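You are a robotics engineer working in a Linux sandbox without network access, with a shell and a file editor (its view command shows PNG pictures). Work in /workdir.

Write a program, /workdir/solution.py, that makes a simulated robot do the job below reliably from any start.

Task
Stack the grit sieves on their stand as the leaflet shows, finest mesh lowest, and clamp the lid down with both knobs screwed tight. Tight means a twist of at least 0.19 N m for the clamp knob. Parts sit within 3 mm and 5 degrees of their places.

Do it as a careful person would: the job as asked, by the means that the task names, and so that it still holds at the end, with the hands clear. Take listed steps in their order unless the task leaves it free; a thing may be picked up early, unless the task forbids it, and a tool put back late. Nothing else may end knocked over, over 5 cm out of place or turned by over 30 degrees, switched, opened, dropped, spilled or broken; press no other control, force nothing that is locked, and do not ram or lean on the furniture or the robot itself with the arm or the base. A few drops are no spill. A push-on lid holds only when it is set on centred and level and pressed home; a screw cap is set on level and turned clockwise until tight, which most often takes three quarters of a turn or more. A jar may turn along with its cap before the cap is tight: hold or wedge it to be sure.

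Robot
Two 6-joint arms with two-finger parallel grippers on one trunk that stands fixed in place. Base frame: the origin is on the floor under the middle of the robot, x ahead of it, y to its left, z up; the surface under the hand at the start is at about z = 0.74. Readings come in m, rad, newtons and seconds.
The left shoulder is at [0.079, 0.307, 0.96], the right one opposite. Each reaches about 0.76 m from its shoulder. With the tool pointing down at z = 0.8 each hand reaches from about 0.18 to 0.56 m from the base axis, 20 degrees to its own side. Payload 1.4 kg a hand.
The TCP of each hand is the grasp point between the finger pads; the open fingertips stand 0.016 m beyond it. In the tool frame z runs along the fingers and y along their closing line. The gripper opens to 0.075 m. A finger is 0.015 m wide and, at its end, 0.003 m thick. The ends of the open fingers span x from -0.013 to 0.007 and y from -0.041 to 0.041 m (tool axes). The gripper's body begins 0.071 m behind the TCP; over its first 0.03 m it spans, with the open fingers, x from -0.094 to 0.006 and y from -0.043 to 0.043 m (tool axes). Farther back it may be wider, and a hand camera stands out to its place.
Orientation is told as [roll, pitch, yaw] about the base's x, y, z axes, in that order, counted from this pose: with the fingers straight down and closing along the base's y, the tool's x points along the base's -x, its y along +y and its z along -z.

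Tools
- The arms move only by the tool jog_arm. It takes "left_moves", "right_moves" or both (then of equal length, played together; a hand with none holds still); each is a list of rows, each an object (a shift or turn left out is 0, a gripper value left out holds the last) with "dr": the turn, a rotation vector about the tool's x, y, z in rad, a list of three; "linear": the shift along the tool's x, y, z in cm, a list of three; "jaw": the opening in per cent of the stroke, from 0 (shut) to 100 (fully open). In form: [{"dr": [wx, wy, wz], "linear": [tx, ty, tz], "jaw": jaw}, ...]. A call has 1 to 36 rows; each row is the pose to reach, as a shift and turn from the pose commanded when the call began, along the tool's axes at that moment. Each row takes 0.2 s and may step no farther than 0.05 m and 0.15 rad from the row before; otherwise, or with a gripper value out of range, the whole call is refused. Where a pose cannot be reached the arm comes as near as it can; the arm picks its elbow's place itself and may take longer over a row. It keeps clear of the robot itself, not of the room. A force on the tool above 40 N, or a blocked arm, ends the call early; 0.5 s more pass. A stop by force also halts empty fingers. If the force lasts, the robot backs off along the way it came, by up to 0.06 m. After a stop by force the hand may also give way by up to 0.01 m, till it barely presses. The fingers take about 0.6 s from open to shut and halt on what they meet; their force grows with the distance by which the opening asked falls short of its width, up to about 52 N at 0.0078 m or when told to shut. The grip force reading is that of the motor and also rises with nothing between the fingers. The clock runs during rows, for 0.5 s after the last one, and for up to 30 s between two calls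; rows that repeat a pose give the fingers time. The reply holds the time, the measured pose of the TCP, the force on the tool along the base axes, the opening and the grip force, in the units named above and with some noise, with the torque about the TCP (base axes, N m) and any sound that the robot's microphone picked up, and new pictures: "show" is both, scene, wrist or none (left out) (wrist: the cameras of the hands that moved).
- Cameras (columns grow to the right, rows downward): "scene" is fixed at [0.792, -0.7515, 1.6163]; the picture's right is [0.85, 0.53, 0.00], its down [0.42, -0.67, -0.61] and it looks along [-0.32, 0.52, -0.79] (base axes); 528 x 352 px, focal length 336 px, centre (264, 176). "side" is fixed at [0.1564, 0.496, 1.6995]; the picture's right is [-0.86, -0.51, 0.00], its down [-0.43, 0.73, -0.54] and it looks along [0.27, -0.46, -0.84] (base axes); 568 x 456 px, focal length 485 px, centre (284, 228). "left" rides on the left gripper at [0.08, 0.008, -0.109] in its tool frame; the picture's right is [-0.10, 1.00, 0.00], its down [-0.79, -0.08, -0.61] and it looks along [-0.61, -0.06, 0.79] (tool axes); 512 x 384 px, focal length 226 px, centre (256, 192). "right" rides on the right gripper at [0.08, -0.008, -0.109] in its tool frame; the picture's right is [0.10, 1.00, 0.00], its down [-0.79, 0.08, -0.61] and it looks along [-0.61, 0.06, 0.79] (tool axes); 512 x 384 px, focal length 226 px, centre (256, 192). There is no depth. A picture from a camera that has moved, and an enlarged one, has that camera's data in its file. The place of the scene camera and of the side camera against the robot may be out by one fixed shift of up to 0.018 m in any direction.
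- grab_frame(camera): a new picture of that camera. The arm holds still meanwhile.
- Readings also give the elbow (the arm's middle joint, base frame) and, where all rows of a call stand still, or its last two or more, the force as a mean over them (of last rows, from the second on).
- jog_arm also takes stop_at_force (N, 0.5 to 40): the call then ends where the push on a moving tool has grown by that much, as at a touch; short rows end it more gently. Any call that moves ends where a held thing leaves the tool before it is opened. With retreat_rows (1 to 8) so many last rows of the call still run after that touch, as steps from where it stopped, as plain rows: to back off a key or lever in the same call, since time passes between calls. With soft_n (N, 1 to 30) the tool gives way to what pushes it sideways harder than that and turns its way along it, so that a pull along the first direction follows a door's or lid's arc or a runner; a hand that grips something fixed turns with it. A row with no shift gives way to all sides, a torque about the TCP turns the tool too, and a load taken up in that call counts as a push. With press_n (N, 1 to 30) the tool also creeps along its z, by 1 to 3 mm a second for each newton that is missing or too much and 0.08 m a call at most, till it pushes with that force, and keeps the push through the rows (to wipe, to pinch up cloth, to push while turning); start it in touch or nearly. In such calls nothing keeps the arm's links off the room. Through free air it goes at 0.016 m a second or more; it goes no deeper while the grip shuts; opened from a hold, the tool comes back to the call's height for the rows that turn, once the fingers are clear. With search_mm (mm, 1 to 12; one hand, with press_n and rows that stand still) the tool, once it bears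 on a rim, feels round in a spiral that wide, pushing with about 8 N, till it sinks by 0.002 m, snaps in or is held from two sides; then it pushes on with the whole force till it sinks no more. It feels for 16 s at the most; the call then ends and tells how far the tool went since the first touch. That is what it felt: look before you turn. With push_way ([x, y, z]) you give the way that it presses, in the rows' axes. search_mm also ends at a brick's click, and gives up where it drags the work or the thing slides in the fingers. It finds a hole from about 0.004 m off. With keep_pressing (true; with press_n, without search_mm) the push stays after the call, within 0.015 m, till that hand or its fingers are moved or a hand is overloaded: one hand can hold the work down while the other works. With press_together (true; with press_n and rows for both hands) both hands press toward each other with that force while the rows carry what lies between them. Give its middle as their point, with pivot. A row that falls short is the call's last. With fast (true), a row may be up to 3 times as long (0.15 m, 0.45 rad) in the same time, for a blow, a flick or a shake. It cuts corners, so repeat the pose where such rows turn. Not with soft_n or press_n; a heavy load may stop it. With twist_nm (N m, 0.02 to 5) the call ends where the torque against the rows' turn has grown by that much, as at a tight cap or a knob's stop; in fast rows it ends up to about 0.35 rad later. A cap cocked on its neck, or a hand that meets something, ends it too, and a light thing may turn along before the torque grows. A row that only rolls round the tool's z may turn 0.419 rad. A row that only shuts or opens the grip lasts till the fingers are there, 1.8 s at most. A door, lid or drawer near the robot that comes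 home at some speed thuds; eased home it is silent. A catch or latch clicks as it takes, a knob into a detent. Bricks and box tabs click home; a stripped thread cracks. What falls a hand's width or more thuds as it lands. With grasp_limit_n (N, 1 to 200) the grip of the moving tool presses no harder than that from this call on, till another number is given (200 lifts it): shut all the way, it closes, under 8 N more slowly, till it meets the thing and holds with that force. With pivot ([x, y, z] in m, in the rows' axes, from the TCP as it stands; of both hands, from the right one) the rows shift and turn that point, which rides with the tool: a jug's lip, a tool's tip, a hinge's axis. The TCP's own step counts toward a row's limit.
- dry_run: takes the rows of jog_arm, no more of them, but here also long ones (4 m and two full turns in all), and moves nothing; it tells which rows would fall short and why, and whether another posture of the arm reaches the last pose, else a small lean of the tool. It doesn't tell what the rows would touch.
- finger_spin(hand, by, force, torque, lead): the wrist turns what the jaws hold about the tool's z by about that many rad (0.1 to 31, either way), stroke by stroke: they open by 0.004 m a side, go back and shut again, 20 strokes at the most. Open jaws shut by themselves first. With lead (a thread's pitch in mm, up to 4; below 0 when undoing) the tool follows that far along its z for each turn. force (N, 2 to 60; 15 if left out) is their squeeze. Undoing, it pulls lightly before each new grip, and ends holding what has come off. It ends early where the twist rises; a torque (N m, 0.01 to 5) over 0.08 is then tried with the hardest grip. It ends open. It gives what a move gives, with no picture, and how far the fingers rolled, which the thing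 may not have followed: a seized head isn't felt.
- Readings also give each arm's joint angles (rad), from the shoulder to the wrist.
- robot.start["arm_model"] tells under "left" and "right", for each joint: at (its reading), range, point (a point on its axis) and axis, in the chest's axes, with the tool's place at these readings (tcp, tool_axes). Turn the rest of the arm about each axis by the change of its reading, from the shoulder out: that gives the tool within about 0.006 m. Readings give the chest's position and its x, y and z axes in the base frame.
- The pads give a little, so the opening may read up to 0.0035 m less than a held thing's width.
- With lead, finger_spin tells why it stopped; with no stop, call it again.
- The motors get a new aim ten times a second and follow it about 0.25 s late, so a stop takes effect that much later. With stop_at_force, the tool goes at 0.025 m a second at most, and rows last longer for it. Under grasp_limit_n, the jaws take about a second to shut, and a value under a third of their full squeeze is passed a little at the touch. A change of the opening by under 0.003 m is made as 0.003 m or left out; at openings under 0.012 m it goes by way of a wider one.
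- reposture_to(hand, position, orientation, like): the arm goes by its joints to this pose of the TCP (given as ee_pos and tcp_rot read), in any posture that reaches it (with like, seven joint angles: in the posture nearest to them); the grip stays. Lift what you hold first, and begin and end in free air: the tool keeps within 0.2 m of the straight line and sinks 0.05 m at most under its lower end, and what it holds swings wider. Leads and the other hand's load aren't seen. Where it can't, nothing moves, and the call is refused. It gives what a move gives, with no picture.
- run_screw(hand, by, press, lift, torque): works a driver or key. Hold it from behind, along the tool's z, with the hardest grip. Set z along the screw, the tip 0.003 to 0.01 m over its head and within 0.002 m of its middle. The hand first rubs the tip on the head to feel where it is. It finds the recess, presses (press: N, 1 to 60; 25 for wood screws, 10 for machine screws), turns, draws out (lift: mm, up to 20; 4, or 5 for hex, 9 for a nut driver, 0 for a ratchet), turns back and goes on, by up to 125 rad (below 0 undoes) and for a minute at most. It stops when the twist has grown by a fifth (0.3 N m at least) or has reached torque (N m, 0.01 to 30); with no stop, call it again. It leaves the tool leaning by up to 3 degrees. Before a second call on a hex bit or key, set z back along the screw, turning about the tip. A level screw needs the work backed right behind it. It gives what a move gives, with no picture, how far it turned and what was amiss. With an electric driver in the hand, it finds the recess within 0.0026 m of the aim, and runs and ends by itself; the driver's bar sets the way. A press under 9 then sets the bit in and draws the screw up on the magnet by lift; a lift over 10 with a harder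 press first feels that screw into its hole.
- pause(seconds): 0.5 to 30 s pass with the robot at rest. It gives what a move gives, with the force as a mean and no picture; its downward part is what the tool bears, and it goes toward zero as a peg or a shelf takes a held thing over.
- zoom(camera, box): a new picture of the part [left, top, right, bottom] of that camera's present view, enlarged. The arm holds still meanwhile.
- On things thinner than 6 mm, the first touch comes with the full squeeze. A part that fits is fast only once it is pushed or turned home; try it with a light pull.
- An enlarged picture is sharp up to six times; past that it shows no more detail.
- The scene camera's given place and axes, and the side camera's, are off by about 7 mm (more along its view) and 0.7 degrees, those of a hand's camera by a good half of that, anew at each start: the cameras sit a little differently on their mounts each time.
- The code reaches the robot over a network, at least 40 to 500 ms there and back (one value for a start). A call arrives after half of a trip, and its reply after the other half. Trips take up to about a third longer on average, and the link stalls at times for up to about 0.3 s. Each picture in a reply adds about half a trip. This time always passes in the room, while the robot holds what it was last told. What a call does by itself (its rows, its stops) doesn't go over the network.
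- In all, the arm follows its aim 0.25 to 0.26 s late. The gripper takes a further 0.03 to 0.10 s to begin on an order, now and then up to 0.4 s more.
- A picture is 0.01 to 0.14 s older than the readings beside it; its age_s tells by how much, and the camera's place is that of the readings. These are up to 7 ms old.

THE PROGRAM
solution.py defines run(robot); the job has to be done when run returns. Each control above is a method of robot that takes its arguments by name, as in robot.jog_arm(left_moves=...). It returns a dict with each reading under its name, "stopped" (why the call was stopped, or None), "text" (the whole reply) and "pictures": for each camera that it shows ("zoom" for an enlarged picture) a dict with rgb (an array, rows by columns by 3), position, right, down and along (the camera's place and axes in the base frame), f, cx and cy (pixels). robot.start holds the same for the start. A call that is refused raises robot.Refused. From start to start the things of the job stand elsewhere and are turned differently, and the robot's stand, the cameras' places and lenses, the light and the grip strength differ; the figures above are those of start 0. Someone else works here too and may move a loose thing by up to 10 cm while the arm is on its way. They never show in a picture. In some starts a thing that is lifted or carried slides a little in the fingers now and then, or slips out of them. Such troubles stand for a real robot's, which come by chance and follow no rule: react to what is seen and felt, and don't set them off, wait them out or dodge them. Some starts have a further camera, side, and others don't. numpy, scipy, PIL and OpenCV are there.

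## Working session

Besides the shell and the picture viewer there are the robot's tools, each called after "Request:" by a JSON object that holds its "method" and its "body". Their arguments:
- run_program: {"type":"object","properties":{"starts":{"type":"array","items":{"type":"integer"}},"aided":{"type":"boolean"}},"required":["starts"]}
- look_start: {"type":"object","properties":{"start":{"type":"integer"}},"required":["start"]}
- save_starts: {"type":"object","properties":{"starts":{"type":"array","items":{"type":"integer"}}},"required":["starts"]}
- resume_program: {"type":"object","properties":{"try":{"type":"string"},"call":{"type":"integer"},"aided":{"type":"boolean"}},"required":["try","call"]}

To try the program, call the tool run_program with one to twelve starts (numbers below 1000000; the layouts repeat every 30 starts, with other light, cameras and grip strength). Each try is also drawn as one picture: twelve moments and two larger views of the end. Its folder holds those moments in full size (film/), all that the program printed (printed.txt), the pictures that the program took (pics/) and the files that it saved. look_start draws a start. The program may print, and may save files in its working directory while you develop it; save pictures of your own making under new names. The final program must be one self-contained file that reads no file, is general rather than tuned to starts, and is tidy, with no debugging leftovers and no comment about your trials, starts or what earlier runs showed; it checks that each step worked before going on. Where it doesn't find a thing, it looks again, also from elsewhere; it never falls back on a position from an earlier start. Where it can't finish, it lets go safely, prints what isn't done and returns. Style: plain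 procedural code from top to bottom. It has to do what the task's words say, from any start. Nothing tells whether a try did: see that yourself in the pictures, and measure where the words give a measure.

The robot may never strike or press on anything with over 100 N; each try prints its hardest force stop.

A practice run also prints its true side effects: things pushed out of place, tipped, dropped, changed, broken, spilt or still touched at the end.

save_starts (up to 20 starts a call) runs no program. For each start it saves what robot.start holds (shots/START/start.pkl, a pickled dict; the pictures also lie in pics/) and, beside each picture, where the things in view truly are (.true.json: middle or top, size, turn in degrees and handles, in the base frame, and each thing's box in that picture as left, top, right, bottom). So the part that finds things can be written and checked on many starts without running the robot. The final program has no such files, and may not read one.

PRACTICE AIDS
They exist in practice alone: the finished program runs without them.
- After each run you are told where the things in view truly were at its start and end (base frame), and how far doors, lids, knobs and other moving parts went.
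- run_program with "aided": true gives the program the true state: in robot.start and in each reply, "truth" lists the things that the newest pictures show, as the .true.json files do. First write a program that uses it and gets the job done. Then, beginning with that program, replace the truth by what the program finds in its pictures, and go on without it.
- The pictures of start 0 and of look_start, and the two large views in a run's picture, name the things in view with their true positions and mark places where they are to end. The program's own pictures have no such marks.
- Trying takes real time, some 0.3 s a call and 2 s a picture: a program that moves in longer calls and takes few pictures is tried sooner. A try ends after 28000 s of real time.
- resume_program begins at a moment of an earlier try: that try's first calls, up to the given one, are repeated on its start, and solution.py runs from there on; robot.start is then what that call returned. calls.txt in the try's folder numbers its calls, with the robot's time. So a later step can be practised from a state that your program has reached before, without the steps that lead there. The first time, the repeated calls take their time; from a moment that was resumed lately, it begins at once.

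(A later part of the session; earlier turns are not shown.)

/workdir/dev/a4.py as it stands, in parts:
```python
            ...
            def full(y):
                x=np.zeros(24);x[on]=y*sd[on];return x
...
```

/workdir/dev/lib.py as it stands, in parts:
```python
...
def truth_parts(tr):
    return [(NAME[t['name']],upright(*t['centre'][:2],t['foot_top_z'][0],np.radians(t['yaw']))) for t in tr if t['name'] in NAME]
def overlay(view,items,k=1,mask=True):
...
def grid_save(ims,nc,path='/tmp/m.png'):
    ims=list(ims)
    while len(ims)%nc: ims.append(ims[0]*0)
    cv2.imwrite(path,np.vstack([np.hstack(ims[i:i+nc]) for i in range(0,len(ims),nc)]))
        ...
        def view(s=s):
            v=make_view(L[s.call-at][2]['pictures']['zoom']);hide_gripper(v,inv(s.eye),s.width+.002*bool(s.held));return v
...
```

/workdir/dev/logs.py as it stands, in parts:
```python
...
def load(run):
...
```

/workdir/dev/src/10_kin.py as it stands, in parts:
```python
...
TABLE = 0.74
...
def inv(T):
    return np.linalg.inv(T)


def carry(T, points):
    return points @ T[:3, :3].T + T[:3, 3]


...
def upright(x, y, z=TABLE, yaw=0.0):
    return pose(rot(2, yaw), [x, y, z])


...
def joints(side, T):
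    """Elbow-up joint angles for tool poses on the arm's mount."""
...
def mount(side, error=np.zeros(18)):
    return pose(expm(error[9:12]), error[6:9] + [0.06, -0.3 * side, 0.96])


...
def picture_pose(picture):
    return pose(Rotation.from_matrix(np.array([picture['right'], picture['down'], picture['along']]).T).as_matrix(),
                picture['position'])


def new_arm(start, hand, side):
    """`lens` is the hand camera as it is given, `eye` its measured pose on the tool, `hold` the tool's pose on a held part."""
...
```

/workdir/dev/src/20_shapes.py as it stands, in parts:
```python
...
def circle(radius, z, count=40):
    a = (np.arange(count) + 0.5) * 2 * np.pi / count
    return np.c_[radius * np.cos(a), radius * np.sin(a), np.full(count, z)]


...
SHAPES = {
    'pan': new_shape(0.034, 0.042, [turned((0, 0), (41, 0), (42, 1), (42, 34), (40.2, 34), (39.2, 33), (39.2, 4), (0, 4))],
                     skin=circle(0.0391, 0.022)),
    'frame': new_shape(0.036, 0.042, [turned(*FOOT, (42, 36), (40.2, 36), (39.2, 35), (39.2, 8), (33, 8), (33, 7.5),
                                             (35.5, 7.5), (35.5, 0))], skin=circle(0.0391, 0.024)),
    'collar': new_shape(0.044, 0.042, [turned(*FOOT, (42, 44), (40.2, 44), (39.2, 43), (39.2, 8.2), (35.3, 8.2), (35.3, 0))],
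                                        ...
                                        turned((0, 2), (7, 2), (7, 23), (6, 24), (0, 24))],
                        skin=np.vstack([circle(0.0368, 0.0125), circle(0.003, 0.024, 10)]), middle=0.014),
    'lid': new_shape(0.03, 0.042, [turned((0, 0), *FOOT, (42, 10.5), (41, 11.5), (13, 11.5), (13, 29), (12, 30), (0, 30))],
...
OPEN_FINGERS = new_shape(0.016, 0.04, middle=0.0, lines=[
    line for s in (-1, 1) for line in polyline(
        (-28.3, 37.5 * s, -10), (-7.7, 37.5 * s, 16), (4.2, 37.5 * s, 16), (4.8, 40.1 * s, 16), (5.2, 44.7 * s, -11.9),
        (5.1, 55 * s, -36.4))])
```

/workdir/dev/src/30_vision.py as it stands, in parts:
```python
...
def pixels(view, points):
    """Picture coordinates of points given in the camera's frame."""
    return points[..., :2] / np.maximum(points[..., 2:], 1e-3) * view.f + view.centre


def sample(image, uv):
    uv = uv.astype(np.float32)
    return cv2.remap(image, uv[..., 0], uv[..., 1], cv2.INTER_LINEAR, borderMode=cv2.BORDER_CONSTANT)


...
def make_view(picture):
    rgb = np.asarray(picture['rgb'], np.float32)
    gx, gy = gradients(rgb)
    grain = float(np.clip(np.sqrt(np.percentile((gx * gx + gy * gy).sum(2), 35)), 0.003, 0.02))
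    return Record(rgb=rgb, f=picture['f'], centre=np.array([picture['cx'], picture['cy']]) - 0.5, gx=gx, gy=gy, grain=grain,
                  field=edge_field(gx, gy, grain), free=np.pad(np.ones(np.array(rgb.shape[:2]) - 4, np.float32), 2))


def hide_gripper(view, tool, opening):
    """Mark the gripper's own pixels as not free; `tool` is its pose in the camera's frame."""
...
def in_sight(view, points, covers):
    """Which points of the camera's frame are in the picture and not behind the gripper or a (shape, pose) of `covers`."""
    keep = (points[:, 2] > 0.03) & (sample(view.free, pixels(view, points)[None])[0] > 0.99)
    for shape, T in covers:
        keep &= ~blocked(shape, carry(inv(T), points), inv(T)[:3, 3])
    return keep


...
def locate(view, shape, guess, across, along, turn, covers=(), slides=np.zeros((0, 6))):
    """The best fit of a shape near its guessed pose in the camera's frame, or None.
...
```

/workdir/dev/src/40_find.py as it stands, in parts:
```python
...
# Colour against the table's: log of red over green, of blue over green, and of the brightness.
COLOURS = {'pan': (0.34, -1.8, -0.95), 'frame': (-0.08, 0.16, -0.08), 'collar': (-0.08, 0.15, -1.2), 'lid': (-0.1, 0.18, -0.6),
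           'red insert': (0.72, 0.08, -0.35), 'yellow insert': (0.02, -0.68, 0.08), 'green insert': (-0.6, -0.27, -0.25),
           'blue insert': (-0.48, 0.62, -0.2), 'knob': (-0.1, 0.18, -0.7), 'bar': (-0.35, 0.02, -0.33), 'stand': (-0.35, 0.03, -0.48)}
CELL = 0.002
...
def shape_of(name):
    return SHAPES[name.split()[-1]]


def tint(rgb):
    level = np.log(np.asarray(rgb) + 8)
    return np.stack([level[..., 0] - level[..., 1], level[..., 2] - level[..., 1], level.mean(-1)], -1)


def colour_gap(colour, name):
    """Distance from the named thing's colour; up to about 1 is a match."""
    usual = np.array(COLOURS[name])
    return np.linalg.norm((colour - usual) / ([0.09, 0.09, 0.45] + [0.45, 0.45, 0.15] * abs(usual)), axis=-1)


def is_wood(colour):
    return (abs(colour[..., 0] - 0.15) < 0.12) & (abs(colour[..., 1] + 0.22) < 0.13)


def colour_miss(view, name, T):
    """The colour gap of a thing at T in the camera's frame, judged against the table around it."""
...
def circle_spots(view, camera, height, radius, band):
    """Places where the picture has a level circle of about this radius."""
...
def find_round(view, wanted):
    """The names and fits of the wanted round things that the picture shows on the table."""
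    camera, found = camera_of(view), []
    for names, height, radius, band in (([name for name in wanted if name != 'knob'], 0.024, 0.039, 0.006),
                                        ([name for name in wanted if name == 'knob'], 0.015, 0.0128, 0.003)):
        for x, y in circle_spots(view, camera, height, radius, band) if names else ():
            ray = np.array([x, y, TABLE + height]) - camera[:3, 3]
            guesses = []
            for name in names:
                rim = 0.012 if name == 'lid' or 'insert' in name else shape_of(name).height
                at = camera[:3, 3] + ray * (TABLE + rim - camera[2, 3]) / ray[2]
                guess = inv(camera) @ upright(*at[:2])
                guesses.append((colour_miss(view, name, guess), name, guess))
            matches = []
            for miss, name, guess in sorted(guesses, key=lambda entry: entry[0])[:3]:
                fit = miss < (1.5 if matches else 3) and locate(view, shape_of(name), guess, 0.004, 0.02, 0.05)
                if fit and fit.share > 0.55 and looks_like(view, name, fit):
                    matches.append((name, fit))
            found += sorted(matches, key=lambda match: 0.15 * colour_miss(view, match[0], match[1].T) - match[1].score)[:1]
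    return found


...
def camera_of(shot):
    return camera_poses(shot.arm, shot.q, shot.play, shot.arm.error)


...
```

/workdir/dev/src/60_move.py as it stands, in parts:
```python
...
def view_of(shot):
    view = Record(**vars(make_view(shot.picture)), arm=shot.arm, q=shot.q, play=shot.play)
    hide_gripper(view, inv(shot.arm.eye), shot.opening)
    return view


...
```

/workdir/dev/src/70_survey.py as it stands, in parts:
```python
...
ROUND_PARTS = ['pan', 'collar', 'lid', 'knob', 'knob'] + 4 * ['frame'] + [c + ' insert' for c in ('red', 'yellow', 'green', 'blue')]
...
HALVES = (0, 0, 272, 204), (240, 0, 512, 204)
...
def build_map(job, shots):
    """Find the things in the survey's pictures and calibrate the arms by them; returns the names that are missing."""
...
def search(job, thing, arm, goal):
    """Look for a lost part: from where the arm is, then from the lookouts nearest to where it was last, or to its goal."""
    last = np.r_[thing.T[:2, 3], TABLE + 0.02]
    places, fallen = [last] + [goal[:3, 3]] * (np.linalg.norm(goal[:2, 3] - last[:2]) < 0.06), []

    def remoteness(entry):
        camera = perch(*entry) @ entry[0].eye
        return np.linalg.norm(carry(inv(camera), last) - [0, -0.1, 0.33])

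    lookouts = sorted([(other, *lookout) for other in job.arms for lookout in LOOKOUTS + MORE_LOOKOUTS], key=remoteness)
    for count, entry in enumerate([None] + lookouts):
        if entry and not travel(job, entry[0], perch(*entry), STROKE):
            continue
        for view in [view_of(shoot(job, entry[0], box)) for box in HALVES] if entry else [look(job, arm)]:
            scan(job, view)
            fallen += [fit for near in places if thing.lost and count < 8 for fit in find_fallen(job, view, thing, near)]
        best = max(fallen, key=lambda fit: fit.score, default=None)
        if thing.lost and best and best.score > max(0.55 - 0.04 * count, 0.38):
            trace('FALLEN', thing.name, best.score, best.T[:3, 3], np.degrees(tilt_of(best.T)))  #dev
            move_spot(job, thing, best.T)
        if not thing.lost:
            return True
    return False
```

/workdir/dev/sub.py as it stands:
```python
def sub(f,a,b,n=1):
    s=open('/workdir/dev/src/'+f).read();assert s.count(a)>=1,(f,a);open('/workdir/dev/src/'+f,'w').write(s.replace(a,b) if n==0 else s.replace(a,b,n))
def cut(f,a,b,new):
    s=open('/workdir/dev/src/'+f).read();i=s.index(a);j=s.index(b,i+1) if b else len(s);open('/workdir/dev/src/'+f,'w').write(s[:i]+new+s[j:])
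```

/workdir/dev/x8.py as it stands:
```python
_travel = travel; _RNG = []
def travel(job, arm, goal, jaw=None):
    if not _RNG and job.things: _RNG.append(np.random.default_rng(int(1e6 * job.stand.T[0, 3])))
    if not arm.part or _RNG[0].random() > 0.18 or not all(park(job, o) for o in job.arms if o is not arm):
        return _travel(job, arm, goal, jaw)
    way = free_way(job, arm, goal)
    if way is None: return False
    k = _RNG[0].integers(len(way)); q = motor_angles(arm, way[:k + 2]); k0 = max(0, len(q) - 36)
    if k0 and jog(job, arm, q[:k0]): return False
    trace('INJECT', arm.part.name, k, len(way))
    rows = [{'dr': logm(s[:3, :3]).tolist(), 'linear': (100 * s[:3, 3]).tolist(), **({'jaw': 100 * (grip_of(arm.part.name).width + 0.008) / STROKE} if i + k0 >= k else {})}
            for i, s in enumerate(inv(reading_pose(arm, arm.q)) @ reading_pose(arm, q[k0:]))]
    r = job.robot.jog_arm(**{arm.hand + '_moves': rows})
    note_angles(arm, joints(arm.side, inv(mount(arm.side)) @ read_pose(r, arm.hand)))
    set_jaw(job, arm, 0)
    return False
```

```bash
cd /workdir/dev && export OMP_NUM_THREADS=1 && python - <<'E'
from sub import *
sub('70_survey.py',"""    places, fallen = [last] + [goal[:3, 3]] * (np.linalg.norm(goal[:2, 3] - last[:2]) < 0.06), []
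""","""    places, fallen = [last, goal[:3, 3]] if np.linalg.norm(goal[:2, 3] - last[:2]) < 0.06 else [last], []
""")
s=open('x8.py').read().replace("if not _RNG and job.things:","if not _RNG and hasattr(job,'stand'):")
open('x8.py','w').write(s)
E
grep -n "\] \* (" src/*.py; ls /workdir/runs | tail -14; cat lib.py; cat devlog.py; cat build.py; cat st.py
```

```text
src/30_vision.py:136:    return np.clip(found[..., 0] * (nx * nx - ny * ny) + found[..., 1] * 2 * nx * ny, -0.3, 0.9).mean(1)
src/80_handle.py:198:        aim = line_up(job, arm, aim, host, ahead * np.cross(y, UP) + aside * y - 0.0022 * z * [1, 1, 0] * (thing.name == 'knob'))
src/80_handle.py:262:            failed += [move] * (not thing.lost)
src/80_handle.py:268:        failed += [move] * (arm.part is not None)
022_start73
022_start79
023_start101
023_start105
023_start106
023_start108
023_start109
023_start90
023_start91
023_start92
023_start95
023_start97
023_start98
023_start99
import sys,pickle,glob,os,time
sys.path.insert(0,'/workdir/dev')
for _f in sorted(glob.glob('/workdir/dev/src/*.py')):
    exec(compile(open(_f).read(),_f,'exec'))
from logs import load
from truth import layout
np.set_printoptions(precision=4,suppress=True,linewidth=170)
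NAME={'sieve stand':'stand','catch pan':'pan','sieve frame':'frame','filling collar':'collar','sieve lid':'lid','clamp bar':'bar','clamp knob':'knob'}
for c in ('red','yellow','green','blue'): NAME[c+' mesh insert']=c+' insert'
def truth_parts(tr):
    return [(NAME[t['name']],upright(*t['centre'][:2],t['foot_top_z'][0],np.radians(t['yaw']))) for t in tr if t['name'] in NAME]
def overlay(view,items,k=1,mask=True):
    im=cv2.resize(view.rgb[:,:,::-1].astype(np.uint8),None,fx=k,fy=k,interpolation=cv2.INTER_CUBIC)
    if mask:
        cs,_=cv2.findContours(cv2.resize((view.free<.5).astype(np.uint8),None,fx=k,fy=k),cv2.RETR_LIST,cv2.CHAIN_APPROX_NONE)
        cv2.drawContours(im,cs,-1,(255,0,255),1)
    for shape,T,col,*cov in items:
        uv=pixels(view,seen_edges(view,shape,T,cov[0] if cov else ())[0])
        for a in (uv+.5)*k-.5: cv2.circle(im,tuple(np.round(a*16).astype(int)),10,col,-1,cv2.LINE_AA,4)
    return im
def grid_save(ims,nc,path='/tmp/m.png'):
    ims=list(ims)
    while len(ims)%nc: ims.append(ims[0]*0)
    cv2.imwrite(path,np.vstack([np.hstack(ims[i:i+nc]) for i in range(0,len(ims),nc)]))
def sights(run):
    """yields (record, view, covers) of a run's traced sights"""
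    L=load(run);at,S=pickle.load(open(f'/workdir/runs/{run}/sights.pkl','rb'))
    for s in S:
        s=Record(**s)
        def view(s=s):
            v=make_view(L[s.call-at][2]['pictures']['zoom']);hide_gripper(v,inv(s.eye),s.width+.002*bool(s.held));return v
        s.view=view;s.cov=[(SHAPES[k],T) for k,T in s.covers]
        yield s
def raw(run):
    """log (no pixels) and sights of a run; truth(call) gives the newest truth list"""
    L=pickle.load(open(f'/workdir/runs/{run}/log.pkl','rb'));at,S=pickle.load(open(f'/workdir/runs/{run}/sights.pkl','rb'))
    def truth(call,name,near):
        for c in range(call-at,-1,-1):
            ts=[t for t in L[c][2].get('truth') or [] if NAME.get(t['name'])==name]
            if ts:
                t=min(ts,key=lambda t:np.linalg.norm(np.r_[t['centre'][:2],t['foot_top_z'][0]]-near));return np.r_[t['centre'][:2],t['foot_top_z'][0]],t
    return L,[Record(**s) for s in S],truth


import pickle, time, traceback, sys
_TR = open('trace.txt', 'w'); _SN = [0]; _T0 = time.time(); _CALLS = [0]; _LAST = {}
def _fmt(x):
    if isinstance(x, (float, np.floating)): return '%.3g' % x if abs(x) < 1 else '%.1f' % x
    if isinstance(x, (np.ndarray, list, tuple)): return '[' + ' '.join(_fmt(v if not isinstance(v, (float, np.floating)) else round(float(v), 3)) for v in x) + ']'
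    return str(x)
def trace(*a, level=1):
    print(('%d ' % _CALLS[0]) + '  ' * (level - 1) + ' '.join(_fmt(x) for x in a), file=_TR, flush=True)
SIGHTS = []
def snap(view, thing, T, fit, covers, sds=None, options=None):
    SIGHTS.append(dict(call=_CALLS[0], no=_SN[0], name=thing.name, T=T, camera=camera_of(view), fit=fit, sds=sds, options=options, hand=view.arm.hand, eye=view.arm.eye, width=view.arm.width,
        held=view.arm.part and view.arm.part.name, covers=[([k for k, v in SHAPES.items() if v is s][0], C) for s, C in covers]))
    im = view.rgb[:, :, ::-1].astype(np.uint8).copy()
    if fit:
        for a in pixels(view, seen_edges(view, shape_of(thing.name), fit.T, covers)[0]):
            cv2.circle(im, tuple(np.round(a * 16).astype(int)), 8, (0, 255, 0), -1, cv2.LINE_AA, 4)
    name = 'v%04d_%d.jpg' % (_CALLS[0], _SN[0]); _SN[0] += 1
    if SNAPS: cv2.imwrite(name, im)
    sd = fit and 1000 * np.sqrt(np.diag(camera_of(view)[:3, :3] @ np.linalg.inv(fit.info + np.diag([1e4] * 3 + [1e3] * 3))[:3, :3] @ camera_of(view)[:3, :3].T))
    trace('see', thing.name, *(('none',) if not fit else ('sc %.2f sh %.2f' % (fit.score, fit.share), 'd', np.round(1000 * (fit.world - T)[:3, 3], 1), 'tilt %.1f' % np.degrees(tilt_of(fit.world)), 'sd', np.round(sd, 1))), name, level=2)
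SNAPS = True
LOG = []
def _strip(r):
    r = dict(r)
    r['pictures'] = {k: {a: b for a, b in p.items() if a != 'rgb'} for k, p in r.get('pictures', {}).items()}
    return r
class Spy:
    def __init__(s, robot):
        s._r = robot; s.start = robot.start; s.Refused = robot.Refused; LOG.append(('start', {}, _strip(robot.start)))
    def __getattr__(s, name):
        def f(**kw):
            _CALLS[0] += 1
            r = getattr(s._r, name)(**kw); LOG.append((name, kw, _strip(r)))
            if r.get('truth'): _LAST['truth'] = r['truth']
            for line in r.get('text', '').split('\n'):
                if 'sound' in line or 'heard' in line: trace('SOUND', line)
            return r
        return f
_run = run
def run(robot):
    try: _run(Spy(robot))
    except Exception: print(traceback.format_exc()[-1200:]); trace(traceback.format_exc())
    finally: trace('real time', time.time() - _T0, 'cpu', time.process_time()); pickle.dump(LOG, open('log.pkl', 'wb')); pickle.dump((globals().get('RESUME_AT', 0), SIGHTS), open('sights.pkl', 'wb'))
def checkpoint(job):
    robot, job.robot = job.robot, None
    pickle.dump(job, open('job%04d.pkl' % _CALLS[0], 'wb')); job.robot = robot
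def restored(job):
    if 'RESUME' not in globals(): return job
    import base64, zlib
    old = pickle.loads(zlib.decompress(base64.b64decode(RESUME))); old.robot = job.robot; _CALLS[0] = RESUME_AT
    return old
if 'RESUME' in globals():
    def new_arm(*a): return None
import glob,sys,base64,zlib
"""python build.py [final | extra.py | STOP=n | RUN:CALL (resume from that checkpoint) ...]"""
text=''.join(open(f).read() for f in sorted(glob.glob('/workdir/dev/src/*.py')))
if sys.argv[1:]==['final']:
    text=''.join(l for l in text.splitlines(True) if not l.rstrip().endswith('#dev')).replace(':STOP]',':]')
else:
    text+='\nSTOP=None\n'
    for a in sys.argv[1:]:
        if '=' in a: text+=a+'\n'
        elif ':' in a:
            run,call=a.split(':');f,=glob.glob(f'/workdir/runs/{run}*/job{int(call):04d}.pkl')
            text+=f'RESUME_AT={int(call)}\nRESUME={base64.b64encode(zlib.compress(open(f,"rb").read())).decode()!r}\n'
        else: text+='\n\n'+open(a).read()
    text+=open('/workdir/dev/devlog.py').read()
compile(text,'solution.py','exec')
open('/workdir/solution.py','w').write(text)
print(text.count('\n'),'lines')
import sys,glob,re
"""python st.py RUN : one line per part"""
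for d in sorted(glob.glob(f'/workdir/runs/{sys.argv[1]}*')):
    print('==',d.split('/')[-1],open(d+'/printed.txt').read().strip()[-100:]);line=''
    for l in open(d+'/trace.txt'):
        if re.match(r'\d+   ',l):
            if 'stopped' in l and 'left the tool' not in l and 'torque' not in l: line+=' STOP'
            if 'see' in l and 'none' in l: line+=' none'
            continue
        w=l.split()
        if len(w)<2: continue
        if w[1]=='plan':
            m=re.search(r'plan (.*) (left|right) stops (\d).*pitch (\S+)',l)
            if line: print(line)
            line=f'{w[0]:>4} {m[1][:6]:6} {m[2][0]}{m[4].split(".")[0]:2}'+('*' if m[3]!='0' else ' ')
        elif w[1]=='miss': line+=' m'
        elif w[1] in('lean','down'): line+=' '+w[1][0]+re.search(r'\[.*\]',l)[0]+(w[-1][:3] if w[1]=='down' else '')
        elif w[1] in('DROPPED','NOT','SOUND','real','Traceback','TIGHT','turned','REFUSED'): line+=' '+' '.join(w[1:])[:70]
        elif w[1]=='MOVED':
            a,b=[[float(x) for x in g.split()] for g in re.findall(r'\[(.*?)\]',l)];line+=' MOVED(%s %d)'%(w[2],1000*((a[0]-b[0])**2+(a[1]-b[1])**2)**.5)
    print(line)
```

```bash
cd /workdir/dev && export OMP_NUM_THREADS=1 && sed -i "s/'Traceback','TIGHT'/'Traceback','FALLEN','INJECT','TIGHT'/" st.py && cat > s9.py <<'E'
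from lib import *
import lib
from truth import layout
lib.trace=lambda *a,**k:None
def survey_shots(run,n=28):
    L=load(run);start=L[0][2]
    job=Record(robot=None, arms=[new_arm(start,'left',-1.0),new_arm(start,'right',1.0)],things=[],stack=[],sightings=[],sides=[])
    out=[]
    for name,kw,r in L:
        if name=='zoom':
            arm=[a for a in job.arms if a.hand==kw['camera']][0];p=r['pictures']['zoom']
            if tuple(kw['box'])==(156,125,356,275):
                fit=locate(make_view(p),OPEN_FINGERS,inv(arm.lens.T),0.003,0.008,0.006)
                if fit and fit.score>.55: arm.eye=inv(fit.T)
            elif tuple(kw['box']) in HALVES:
                out.append(Record(picture=p,arm=arm,q=joints(arm.side, inv(mount(arm.side)) @ picture_pose(p) @ inv(arm.lens.T)),play=0.,opening=.075))
                if len(out)==n: break
    return job,out
if __name__=='__main__':
  for run in sys.argv[1:]:
    job,sh=survey_shots(run)
    for s in sh: s.found=find_round(view_of(s),sorted(set(ROUND_PARTS)))
    missing=build_map(job,sh)
    print(run,missing,[(t.name[:3],sum(s.spot is t for s in job.sightings),round(sum(s.score for s in job.sightings if s.spot is t),1)) for t in job.things],flush=True)
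E
(python s9.py 023_start95 023_start91 & python s9.py 023_start101; wait) 2>&1 | tail -20; cat truth.py | head -30; cat logs.py
```

```text
023_start101 ['collar'] [('blu', 5, np.float64(2.8)), ('col', 1, np.float64(0.4)), ('fra', 5, np.float64(2.2)), ('fra', 4, np.float64(1.8)), ('fra', 5, np.float64(1.8)), ('fra', 3, np.float64(1.3)), ('gre', 6, np.float64(3.5)), ('kno', 8, np.float64(5.9)), ('kno', 6, np.float64(4.6)), ('lid', 6, np.float64(3.5)), ('pan', 3, np.float64(1.3)), ('red', 6, np.float64(3.4)), ('yel', 10, np.float64(5.0)), ('sta', 8, np.float64(2.5)), ('bar', 8, np.float64(4.5)), ('lea', 5, np.float64(1.5))]
023_start95 ['collar'] [('blu', 7, np.float64(4.1)), ('col', 1, np.float64(0.4)), ('fra', 3, np.float64(1.3)), ('fra', 3, np.float64(1.2)), ('fra', 3, np.float64(1.1)), ('fra', 2, np.float64(0.9)), ('gre', 10, np.float64(4.9)), ('kno', 7, np.float64(5.1)), ('kno', 4, np.float64(3.0)), ('lid', 6, np.float64(3.4)), ('pan', 4, np.float64(2.0)), ('red', 8, np.float64(4.4)), ('yel', 6, np.float64(3.7)), ('sta', 8, np.float64(2.4)), ('bar', 4, np.float64(2.5)), ('lea', 7, np.float64(2.7))]
023_start91 ['yellow insert'] [('blu', 3, np.float64(1.9)), ('col', 4, np.float64(1.6)), ('fra', 6, np.float64(2.7)), ('fra', 7, np.float64(2.7)), ('fra', 7, np.float64(2.5)), ('fra', 6, np.float64(2.5)), ('gre', 5, np.float64(2.9)), ('kno', 4, np.float64(2.9)), ('kno', 4, np.float64(2.8)), ('lid', 2, np.float64(1.1)), ('pan', 5, np.float64(2.1)), ('red', 6, np.float64(3.5)), ('sta', 7, np.float64(2.0)), ('bar', 4, np.float64(2.0)), ('lea', 6, np.float64(1.8))]
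import json,glob
def layout(n):
    seen={}
    for f in sorted(glob.glob(f'/workdir/shots/{n}/pics/*.true.json')):
        d=json.load(open(f))
        d=d if isinstance(d,list) else d.get('things',d)
        for t in d: seen[(t['name'],tuple(t['centre']))]=t
    return list(seen.values())
if __name__=='__main__':
    for n in range(20):
        L=layout(n)
        print(n,len([t for t in L if any(k in t['name'] for k in('sieve','insert','clamp','catch pan','collar'))]),[t['name'][0] for t in L if 'insert' in t['name']],[(t['centre'][:2],t['yaw']) for t in L if t['name']=='sieve stand'],[(t['centre'],t['size'],t['yaw']) for t in L if 'leaflet' in t['name']])
import pickle,glob,cv2,os
def load(run):
    d=f'/workdir/runs/{run}'
    L=pickle.load(open(d+'/log.pkl','rb'))
    files=sorted(glob.glob(d+'/pics/*.png'),key=lambda f:int(os.path.basename(f).split('_')[0]))
    by={}
    for f in files: by.setdefault(os.path.basename(f)[:-4].split('_',1)[1],[]).append(f)
    for k,kw,r in L:
        for n,p in r.get('pictures',{}).items():
            f=by[n].pop(0);p['file']=f;p['rgb']=cv2.imread(f)[:,:,::-1].copy()
    return L
```

```bash
cd /workdir/dev && export OMP_NUM_THREADS=1 && cat > s10.py <<'E'
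from s9 import *
run,name=sys.argv[1:3]
job,sh=survey_shots(run,56)
for s in sh: s.found=find_round(view_of(s),sorted(set(ROUND_PARTS)))
build_map(job,sh)
at=[t for t in job.things if t.name==name][0].T[:2,3];print(at);ims=[]
for c,s in enumerate(sh):
    v=view_of(s);cam=camera_of(v);G=inv(cam)@upright(*at)
    if in_sight(v,carry(G,shape_of(name).middle[None]),[]).all() and np.linalg.norm(G[:3,3])<v.f/450:
        f=locate(v,shape_of(name),G,.004,.004,.02)
        if not f: continue
        sk=carry(f.T,shape_of(name).skin);tb=carry(f.T,circle(shape_of(name).radius+.025,0))
        col=[np.median(sample(v.rgb,pixels(v,x[in_sight(v,x,[(shape_of(name),f.T)])])[None])[0],0) for x in (sk,tb)]
        print(c,s.arm.hand[0],'d %.2f score %.2f share %.2f miss %.2f'%(np.linalg.norm(G[:3,3]),f.score,f.share,colour_miss(v,name,f.T)),col[0].round(),col[1].round(),(tint(col[0])-tint(col[1])).round(2),'spots',len([1 for s in circle_spots(v,cam,.024,.039,.006) if np.linalg.norm(s-at)<.03]),[(n,round(float(f.score),2)) for n,f in s.found if np.linalg.norm((cam@f.T)[:2,3]-at)<.05])
        ims.append(overlay(v,[(shape_of(name),f.T,(0,255,0))]))
grid_save([cv2.resize(i,None,fx=.7,fy=.7) for i in ims[:6]],3,f'/tmp/m{run[-2:]}.png')
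E
(python s10.py 023_start95 collar > /tmp/a; python s10.py 023_start91 "yellow insert" >> /tmp/a) & python s10.py 023_start101 collar; wait; cat /tmp/a
```

```text
[0.3617 0.5424]
0 l d 0.40 score 0.57 share 0.42 miss 0.81 [57. 55. 58.] [127. 113.  99.] [-0.09  0.17 -0.62] spots 1 []
1 l d 0.40 score 0.49 share 0.40 miss 0.13 [33. 31. 33.] [138. 123. 106.] [-0.07  0.18 -1.17] spots 1 []
13 l d 0.47 score 0.46 share 0.96 miss 0.09 [41. 40. 42.] [163. 146. 127.] [-0.08  0.18 -1.13] spots 1 [('collar', 0.46)]
[0.3577 0.5767]
1 l d 0.40 score 0.44 share 1.00 miss 0.35 [37. 32. 27.] [151. 129. 105.] [-0.05  0.06 -1.22] spots 1 []
7 l d 0.57 score 0.48 share 0.91 miss 0.40 [28. 25. 23.] [138. 117.  94.] [-0.06  0.12 -1.3 ] spots 2 [('collar', 0.48)]
13 l d 0.49 score 0.47 share 0.71 miss 0.70 [33. 29. 26.] [196. 166. 135.] [-0.05  0.11 -1.53] spots 1 []Traceback (most recent call last):
  File "/workdir/dev/s10.py", line 6, in <module>
    at=[t for t in job.things if t.name==name][0].T[:2,3];print(at);ims=[]
       ~~~~~~~~~~~~~~~~~~~~~~~~~~~~~~~~~~~~~~~^^^
IndexError: list index out of range
```

```bash
cd /workdir/dev && export OMP_NUM_THREADS=1 && cat > s11.py <<'E'
from s9 import *
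run,name=sys.argv[1:3]
job,sh=survey_shots(run,56)
L=load(run)
tr={}
for _,_,r in L:
    for t in r.get('truth') or []: tr.setdefault(t['name'],t)
at=np.array([t for n,t in tr.items() if NAME.get(n)==name][0]['centre'][:2]);print(at);ims=[]
for c,s in enumerate(sh):
    v=view_of(s);cam=camera_of(v);G=inv(cam)@upright(*at)
    if in_sight(v,carry(G,shape_of(name).middle[None]),[]).all() and np.linalg.norm(G[:3,3])<v.f/450:
        f=locate(v,shape_of(name),G,.015,.02,.05)
        if not f: continue
        ims.append(overlay(v,[(shape_of(name),f.T,(0,255,0))]))
        sp=[s for s in circle_spots(v,cam,.024,.039,.006) if np.linalg.norm(s-at)<.05]
        print(c,s.arm.hand[0],'d %.2f score %.2f share %.2f miss %.2f'%(np.linalg.norm(G[:3,3]),f.score,f.share,colour_miss(v,name,f.T)),(cam@f.T)[:3,3],'spots',len(sp))
        for x,y in sp:
            ray = np.array([x, y, TABLE + .024]) - cam[:3, 3]
            for nm in sorted(set(ROUND_PARTS)-{'knob'}):
                rim = 0.012 if nm == 'lid' or 'insert' in nm else shape_of(nm).height
                a = cam[:3, 3] + ray * (TABLE + rim - cam[2, 3]) / ray[2]
                g = inv(cam) @ upright(*a[:2]);m=colour_miss(v,nm,g)
                if m<3 or nm==name:
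                    ff=locate(v, shape_of(nm), g, 0.004, 0.02, 0.05)
                    print('     ',nm,'%.2f'%m, ff and '%.2f %.2f %.2f'%(ff.score,ff.share,colour_miss(v,nm,ff.T)))
grid_save([cv2.resize(i,None,fx=.9,fy=.9) for i in ims[:6]],3,f'/tmp/m{run[-2:]}.png')
E
python s11.py 023_start95 collar > /tmp/a & python s11.py 023_start91 "yellow insert"; wait; cat /tmp/a
```

```text
[ 0.308 -0.578]
8 l d 0.82 score 0.53 share 0.26 miss 1.25 [ 0.3298 -0.6399  0.7439] spots 1
      frame 2.30 0.20 0.63 inf
      green insert 2.58 0.58 0.29 1.63
      pan 2.48 0.26 0.54 2.42
      yellow insert 1.40 0.58 0.29 1.14
14 r d 0.41 score 0.65 share 0.78 miss 2.58 [ 0.3151 -0.5919  0.7459] spots 1
      blue insert 2.89 0.65 0.78 2.57
      green insert 1.48 0.65 0.78 1.33
      lid 2.89 0.45 0.75 2.48
      pan 1.51 0.31 0.67 1.57
      yellow insert 1.49 0.65 0.78 2.58
26 r d 0.48 score 0.68 share 1.00 miss 2.54 [ 0.3286 -0.5788  0.7424] spots 1
      blue insert 2.56 0.68 1.00 2.20
      green insert 1.49 0.68 1.00 1.66
      lid 1.64 0.42 1.00 1.74
      pan 1.14 0.33 1.00 1.39
      yellow insert 1.74 0.68 1.00 2.54
[0.366 0.572]
1 l d 0.41 score 0.43 share 1.00 miss 0.42 [0.3724 0.5909 0.7467] spots 1
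      blue insert 2.72 0.23 1.00 2.60
      collar 1.19 0.23 1.00 0.79
      frame 2.17 0.27 1.00 2.70
      green insert 2.59 0.23 1.00 2.65
      lid 1.42 0.23 1.00 1.40
      pan 2.50 0.28 1.00 2.93
      red insert 2.16 0.23 1.00 2.15
      yellow insert 2.86 0.23 1.00 2.93
7 l d 0.57 score 0.49 share 0.91 miss 0.41 [0.3861 0.5756 0.7461] spots 2
      blue insert 2.95 0.18 0.97 2.98
      collar 0.52 0.48 0.92 0.42
      frame 3.00 0.29 0.90 2.89
      lid 1.48 0.29 0.94 1.33
      pan 2.79 0.37 0.91 2.81
      red insert 2.55 0.18 0.97 2.68
      blue insert 2.83 0.22 1.00 2.98
      collar 1.11 0.13 1.00 1.17
      frame 2.01 0.14 1.00 1.90
      green insert 2.73 0.22 1.00 2.75
      lid 1.51 0.25 1.00 1.54
      pan 2.44 0.19 1.00 2.48
      red insert 2.31 0.22 1.00 2.33
13 l d 0.49 score 0.47 share 0.72 miss 0.73 [0.3793 0.5868 0.7502] spots 1
      collar 1.39 0.21 0.85 1.55
      frame 1.96 0.18 0.86 1.93
      green insert 2.98 0.24 0.84 3.06
      lid 1.59 0.28 0.84 1.54
      pan 2.42 0.28 0.80 2.41
      red insert 2.53 0.24 0.84 2.55
```

View /tmp/m91.png

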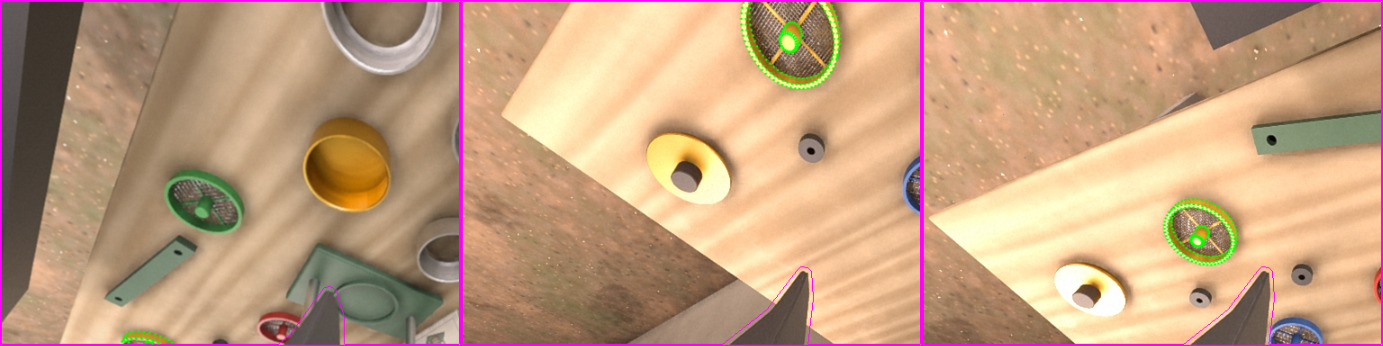

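View /tmp/m95.png

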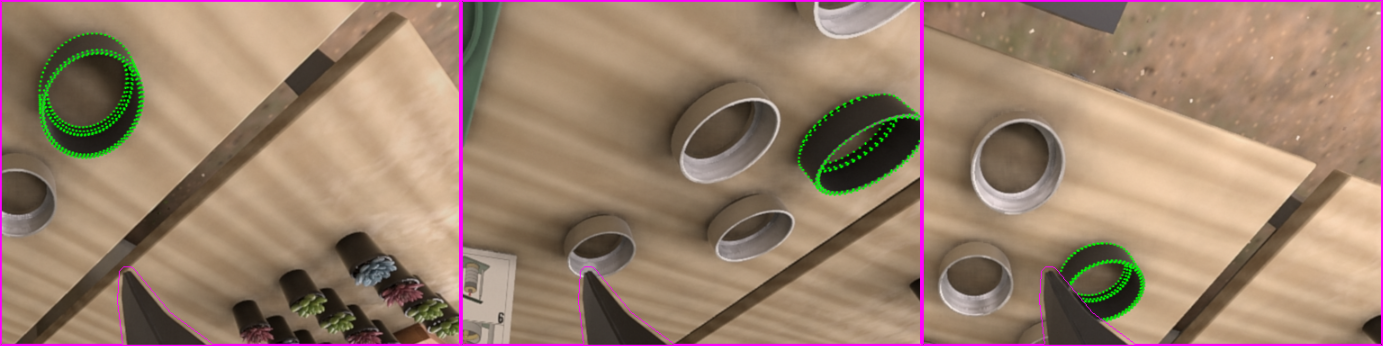

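```bash
cd /workdir/dev && export OMP_NUM_THREADS=1 && cat > s12.py <<'E'
"""labelled fits of all round parts in all survey shots"""
from s9 import *
runs=[d.split('/')[-1] for d in sorted(glob.glob('/workdir/runs/02[0123]*')) if os.path.exists(d+'/log.pkl')]
os.makedirs('/workdir/dev/lab',exist_ok=True)
for run in runs[int(sys.argv[1])::2]:
    if os.path.exists(f'lab/{run}.pkl'): continue
    job,sh=survey_shots(run,28)
    L=pickle.load(open(f'/workdir/runs/{run}/log.pkl','rb'))
    tr={}
    n=0
    for k,kw,r in L:
        for t in r.get('truth') or []:
            if t['name'] in NAME and not any(a==t['name'] and np.hypot(b[0]-t['centre'][0],b[1]-t['centre'][1])<.015 for a,b in tr): tr[(t['name'],tuple(t['centre']))]=t
        n+=k=='zoom' and tuple(kw['box']) in HALVES
        if n>=28: break
    parts=[(n,T) for n,T in truth_parts(tr.values()) if n in ROUND_PARTS]
    if len(parts)!=13: print(run,'parts',len(parts))
    if not parts: continue
    for s in sh: s.found=find_round(view_of(s),sorted(set(ROUND_PARTS)))
    build_map(job,sh)
    out=[]
    for c,s in enumerate(sh):
        v=view_of(s);cam=camera_of(v)
        for name,T in parts:
            G=inv(cam)@T
            if in_sight(v,carry(G,shape_of(name).middle[None]),[]).all() and np.linalg.norm(G[:3,3])<v.f/450:
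                f=locate(v,shape_of(name),G,.005,.005,.02)
                if f and f.share>.55 and f.score>.3: out.append((c,name,T[:2,3],f.T,f.score,f.share,[n for n,g in s.found if np.linalg.norm((g.T-f.T)[:3,3])<.03]))
    pickle.dump(([(a.error,a.eye) for a in job.arms],out),open(f'lab/{run}.pkl','wb'))
    print(run,len(out),sum(o[1] in o[-1] for o in out),[(o[1],o[-1]) for o in out if o[-1] and o[1] not in o[-1]],flush=True)
E
(python s12.py 0 > /tmp/a 2>&1 & python s12.py 1 > /tmp/b 2>&1; wait); cat /tmp/a /tmp/b
```

```text
Still running in the background as job /tmp/bash_jobs.1000/35f5e4f6ee31 (pid 19631).
```

```bash
cat /tmp/a /tmp/b | cut -c1-200
```

```text
020_start0 72 71 []
020_start12 71 69 []
020_start16 70 69 []
020_start2 64 64 []
020_start7 68 66 []
020_start9 83 77 []
021_start33 75 75 []
021_start36 65 63 []
021_start42 73 72 []
021_start44 61 59 []
021_start47 66 64 [('frame', ['lid'])]
021_start49 53 50 []
022_start63 73 72 []
022_start70 67 64 []
022_start79 53 52 []
023_start105 71 69 []
023_start108 71 66 []
023_start90 71 69 []
023_start92 67 65 []
023_start97 67 65 [('frame', ['collar'])]
023_start99 84 77 []
020_start11 66 64 []
020_start15 72 69 []
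020_start18 73 69 []
020_start5 67 65 []
020_start8 59 59 []
021_start31 66 63 []
021_start34 61 56 []
021_start40 67 66 []
021_start43 79 79 []
021_start45 73 68 []
021_start48 72 68 []
022_start61 69 63 []
022_start66 66 61 []
022_start73 78 76 []
023_start101 69 66 []
023_start106 63 63 []
023_start109 55 52 []
023_start91 67 58 [('yellow insert', ['green insert']), ('yellow insert', ['green insert']), ('yellow insert', ['green insert'])]
023_start95 68 63 []
023_start98 59 56 [('frame', ['collar'])]
```

```bash
cd /workdir/dev && export OMP_NUM_THREADS=1 && cat > s13.py <<'E'
from s9 import *
rows=[]
for f in sorted(glob.glob('lab/*.pkl'))[int(sys.argv[1])::2]:
    run=f[4:-4];arms,out=pickle.load(open(f,'rb'));job,sh=survey_shots(run,28)
    for a,(e,eye) in zip(job.arms,arms): a.error,a.eye=e,eye
    V={}
    for c,name,at,T,score,share,found in out:
        if c not in V:
            p=sh[c].picture;v=Record(rgb=np.float32(p['rgb']),f=p['f'],centre=np.array([p['cx'],p['cy']])-.5,free=np.pad(np.ones(np.array(p['rgb'].shape[:2])-4,np.float32),2))
            hide_gripper(v,inv(sh[c].arm.eye),.075);V[c]=v
        v=V[c]
        uv=pixels(v,carry(T,circle(.11,0)));a=np.clip(np.floor(uv.min(0)),0,None).astype(int);b=np.clip(np.ceil(uv.max(0)),0,2000).astype(int)
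        rows.append(Record(run=run,c=c,name=name,T=T,score=score,share=share,found=found,view=Record(rgb=np.uint8(v.rgb[a[1]:b[1],a[0]:b[0]]),free=np.uint8(v.free[a[1]:b[1],a[0]:b[0]]),f=v.f,centre=v.centre-a)))
pickle.dump(rows,open(f'/tmp/rows{sys.argv[1]}.pkl','wb'))
E
python s13.py 0 & python s13.py 1; wait; cat > s14.py <<'E'
from lib import *
rows=pickle.load(open('/tmp/rows0.pkl','rb'))+pickle.load(open('/tmp/rows1.pkl','rb'))
for r in rows: r.view.rgb=np.float32(r.view.rgb);r.view.free=np.float32(r.view.free)
def px(r,pts):
    P=carry(r.T,pts);return sample(r.view.rgb,pixels(r.view,P)[None])[0][in_sight(r.view,P,[(shape_of(r.name),r.T)])]
if __name__=='__main__':
  for r in rows:
    if r.name=='yellow insert':
        top=np.median(px(r,SHAPES['insert'].skin),0)
        if top[1]>235:
            wall=px(r,np.vstack([circle(.0386,.006),circle(.0349,.007),circle(.0071,.015,16)]));tb=np.median(px(r,circle(.064,0)),0)
            print(r.run[4:],r.c,top.round(),np.median(wall,0).round(),tb.round(),(tint(top)-tint(tb)).round(2),(tint(np.median(wall,0))-tint(tb)).round(2),'%.2f'%colour_miss(r.view,r.name,r.T))
E
python s14.py | tail -40
```

```text
start0 24 [255. 240. 107.] [176. 143.  38.] [206. 179. 147.] [-0.07 -0.58  0.06] [ 0.07 -1.   -0.53] 0.90
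start49 26 [255. 254. 129.] [164. 123.  36.] [236. 198. 163.] [-0.16 -0.46  0.03] [ 0.1  -0.9  -0.72] 1.91
start63 8 [249. 236. 158.] [175. 144.  42.] [215. 193. 162.] [-0.05 -0.21  0.1 ] [ 0.09 -0.94 -0.57] 1.26
start63 20 [241. 238. 146.] [155. 126.  30.] [191. 174. 148.] [-0.08 -0.32  0.17] [ 0.1  -1.1  -0.63] 1.35
start63 24 [255. 254. 158.] [166. 136.  35.] [212. 194. 164.] [-0.08 -0.3   0.13] [ 0.1  -1.04 -0.65] 1.46
start108 8 [255. 238. 151.] [174. 138.  42.] [173. 151. 128.] [-0.06 -0.28  0.32] [ 0.09 -0.92 -0.36] 1.35
start99 17 [255. 246. 122.] [165. 131.  31.] [208. 187. 152.] [-0.07 -0.48  0.08] [ 0.12 -1.07 -0.66] 1.02
start99 24 [255. 239. 112.] [181. 146.  47.] [206. 184. 150.] [-0.04 -0.53  0.06] [ 0.1  -0.83 -0.47] 0.79
start99 27 [252. 237. 109.] [177. 142.  41.] [200. 179. 147.] [-0.05 -0.54  0.07] [ 0.11 -0.92 -0.49] 0.73
start31 26 [255. 241. 122.] [163. 135.  40.] [197. 181. 161.] [-0.03 -0.54  0.09] [ 0.1  -0.99 -0.57] 0.68
start45 8 [255. 254. 176.] [155. 127.  33.] [196. 175. 149.] [-0.11 -0.2   0.26] [ 0.08 -1.03 -0.63] 1.81
start66 24 [255. 252. 121.] [185. 150.  53.] [220. 191. 159.] [-0.13 -0.52  0.05] [ 0.06 -0.77 -0.47] 1.38
start91 14 [255. 252. 153.] [184. 130.  37.] [243. 192. 145.] [-0.22 -0.21  0.12] [ 0.11 -0.85 -0.62] 2.60
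start91 20 [255. 243. 152.] [190. 137.  30.] [232. 184. 140.] [-0.18 -0.19  0.15] [ 0.09 -1.09 -0.61] 2.36
start91 26 [255. 254. 181.] [205. 151.  35.] [254. 211. 163.] [-0.17 -0.08  0.09] [ 0.11 -1.06 -0.63] 2.52
```

```bash
cd /workdir/dev && export OMP_NUM_THREADS=1 && cat > s15.py <<'E'
from s14 import *
top=SHAPES['insert'].skin;wall=np.vstack([circle(.0386,.006),circle(.0349,.007),circle(.0071,.015,16)])
def col(r,skin):
    a=tint(px(r,np.vstack([circle(shape_of(r.name).radius+o,0) for o in (.025,.06)])));a=a[is_wood(a)]
    s=px(r,skin)
    return np.median(tint(s),0)-np.median(a,0) if min(len(s),len(a))>=5 else np.full(3,np.nan)
for label,skin in (('top',top),('wall',wall),('both',np.vstack([top,wall]))):
    C={n:np.array([col(r,skin) for r in rows if r.name==n]) for n in COLOURS if 'insert' in n}
    print(label)
    for n,c in C.items():
        bad=np.isnan(c[:,0]);c=c[~bad];m=np.median(c,0)
        gap=np.linalg.norm((c-m)/([0.09, 0.09, 0.45] + [0.45, 0.45, 0.15] * abs(m)),axis=1)
        print('  ',n,len(c),bad.sum(),m.round(2),'min',c.min(0).round(2),'max',c.max(0).round(2),'gap',np.percentile(gap,[50,90,99,100]).round(2))
for n in ('pan','frame','collar','lid','knob'):
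    c=np.array([col(r,shape_of(n).skin) for r in rows if r.name==n]);bad=np.isnan(c[:,0]);c=c[~bad];m=np.median(c,0)
    print('  ',n,len(c),bad.sum(),m.round(2),'min',c.min(0).round(2),'max',c.max(0).round(2),'gap',np.percentile(colour_gap(c,n),[50,90,99,100]).round(2))
E
python s15.py
```

```text
top
   red insert 263 0 [ 0.74  0.09 -0.32] min [ 0.16  0.06 -0.46] max [0.88 0.17 0.25] gap [0.22 0.68 1.67 1.79]
   yellow insert 199 0 [ 0.04 -0.68  0.07] min [-0.21 -1.03 -0.15] max [ 0.08 -0.07  0.38] gap [0.49 1.04 2.39 2.6 ]
   green insert 238 0 [-0.64 -0.29 -0.26] min [-0.74 -0.36 -0.76] max [-0.38 -0.09  0.07] gap [0.21 0.57 1.11 1.3 ]
   blue insert 215 0 [-0.48  0.62 -0.2 ] min [-0.61  0.37 -0.37] max [-0.21  0.69  0.23] gap [0.19 0.49 1.25 1.41]
wall
   red insert 263 0 [ 0.89  0.07 -0.82] min [ 0.55  0.01 -1.08] max [ 0.99  0.12 -0.51] gap [0.19 0.37 0.61 0.84]
   yellow insert 199 0 [ 0.1  -1.06 -0.53] min [ 0.07 -1.24 -0.86] max [ 0.14 -0.59 -0.31] gap [0.22 0.4  0.71 0.89]
   green insert 238 0 [-0.68 -0.38 -0.79] min [-0.75 -0.44 -1.47] max [-0.49 -0.3  -0.43] gap [0.18 0.41 1.04 1.21]
   blue insert 215 0 [-0.51  0.68 -0.66] min [-0.58  0.58 -0.99] max [-0.35  0.71 -0.39] gap [0.17 0.39 0.57 0.62]
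both
   red insert 263 0 [ 0.79  0.08 -0.41] min [ 0.19  0.05 -0.62] max [0.92 0.15 0.  ] gap [0.2  0.54 1.36 1.52]
   yellow insert 199 0 [ 0.06 -0.77 -0.06] min [-0.17 -1.09 -0.46] max [ 0.09 -0.16  0.25] gap [0.4  0.92 1.8  2.4 ]
   green insert 238 0 [-0.64 -0.32 -0.34] min [-0.72 -0.4  -1.12] max [-0.41 -0.12 -0.04] gap [0.21 0.61 1.44 1.58]
   blue insert 215 0 [-0.49  0.64 -0.27] min [-0.59  0.43 -0.59] max [-0.24  0.69  0.06] gap [0.19 0.51 0.98 1.18]
   pan 204 1 [ 0.35 -1.63 -0.97] min [ 0.19 -2.55 -1.57] max [ 0.48 -1.13 -0.38] gap [0.45 0.76 1.13 1.26]
   frame 869 8 [-0.08  0.16 -0.12] min [-0.11  0.06 -0.64] max [-0.02  0.22  0.32] gap [0.3  0.66 1.12 1.41]
   collar 154 2 [-0.07  0.15 -1.26] min [-0.11  0.08 -1.87] max [-0.04  0.21 -0.85] gap [0.31 0.58 1.01 1.17]
   lid 204 2 [-0.11  0.19 -0.73] min [-0.13  0.15 -0.86] max [ 0.04  0.22 -0.01] gap [0.33 0.47 1.08 1.38]
   knob 435 0 [-0.11  0.19 -0.7 ] min [-0.12  0.12 -0.88] max [-0.04  0.22 -0.01] gap [0.18 0.56 1.03 1.25]
```

```bash
cd /workdir/dev && export OMP_NUM_THREADS=1 && cp -r src src_bak5 && python - <<'E'
from sub import *
sub('20_shapes.py',"skin=np.vstack([circle(0.0368, 0.0125), circle(0.003, 0.024, 10)]), middle=0.014),",
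 "skin=np.vstack([circle(0.0386, 0.006), circle(0.0349, 0.007), circle(0.0071, 0.015, 16)]), middle=0.014),")
sub('40_find.py',"""COLOURS = {'pan': (0.34, -1.8, -0.95), 'frame': (-0.08, 0.16, -0.08), 'collar': (-0.08, 0.15, -1.2), 'lid': (-0.1, 0.18, -0.6),
           'red insert': (0.72, 0.08, -0.35), 'yellow insert': (0.02, -0.68, 0.08), 'green insert': (-0.6, -0.27, -0.25),
           'blue insert': (-0.48, 0.62, -0.2), 'knob'""","""COLOURS = {'pan': (0.35, -1.7, -0.95), 'frame': (-0.08, 0.16, -0.12), 'collar': (-0.08, 0.15, -1.25), 'lid': (-0.1, 0.18, -0.6),
           'red insert': (0.87, 0.07, -0.8), 'yellow insert': (0.1, -1.0, -0.53), 'green insert': (-0.67, -0.38, -0.8),
           'blue insert': (-0.5, 0.68, -0.66), 'knob'""")
sub('40_find.py',"""            for name in names:
                rim = 0.012 if name == 'lid' or 'insert' in name else shape_of(name).height
                at = camera[:3, 3] + ray * (TABLE + rim - camera[2, 3]) / ray[2]
                guess = inv(camera) @ upright(*at[:2])
                guesses.append((colour_miss(view, name, guess), name, guess))
            matches = []
            for miss, name, guess in sorted(guesses, key=lambda entry: entry[0])[:3]:""","""            for name in names:
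                for rim in (0.012,) if name in ('lid', 'knob') or 'insert' in name else (shape_of(name).height, 0.02):
                    at = camera[:3, 3] + ray * (TABLE + rim - camera[2, 3]) / ray[2]
                    guess = inv(camera) @ upright(*at[:2])
                    guesses.append((colour_miss(view, name, guess), name, guess))
            matches = []
            for miss, name, guess in sorted(guesses, key=lambda entry: entry[0])[:4]:""")
E
grep -n "rim" src/40_find.py
cat > s16.py <<'E'
from s9 import *
for f in (sorted(glob.glob('lab/*.pkl'))[int(sys.argv[1])::2] if sys.argv[1].isdigit() and len(sys.argv[1])==1 else [f'lab/{a}.pkl' for a in sys.argv[1:]]):
    run=f[4:-4];arms,out=pickle.load(open(f,'rb'));job,sh=survey_shots(run,28);t0=time.time()
    for s in sh: s.found=find_round(view_of(s),sorted(set(ROUND_PARTS)))
    missing=build_map(job,sh)
    got=[(name,[n for n,g in sh[c].found if np.linalg.norm((g.T-T)[:3,3])<.03]) for c,name,at,T,*_ in out]
    print(run,len(out),sum(o[1] in o[-1] for o in out),'->',sum(n in g for n,g in got),[(n,g) for n,g in got if g and n not in g],missing,'min',min((sum(s.spot is t for s in job.sightings),t.name[:3]) for t in job.things),'stray',[s.name for s in job.sightings if s.spot is None],int(time.time()-t0),flush=True)
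E
python s16.py 023_start91 023_start95 & python s16.py 023_start101 023_start99; wait
```

```text
75:                for rim in (0.012,) if name in ('lid', 'knob') or 'insert' in name else (shape_of(name).height, 0.02):
76:                    at = camera[:3, 3] + ray * (TABLE + rim - camera[2, 3]) / ray[2]
023_start101 69 66 -> 68 [] ['collar'] min (1, 'col') stray ['red insert', 'knob'] 43
023_start91 67 58 -> 67 [] [] min (2, 'lid') stray ['frame', 'frame'] 43
023_start95 68 63 -> 68 [] [] min (3, 'fra') stray ['frame', 'frame'] 45
023_start99 84 77 -> 80 [] [] min (3, 'fra') stray ['blue insert', 'frame', 'frame', 'frame', 'frame'] 50
```

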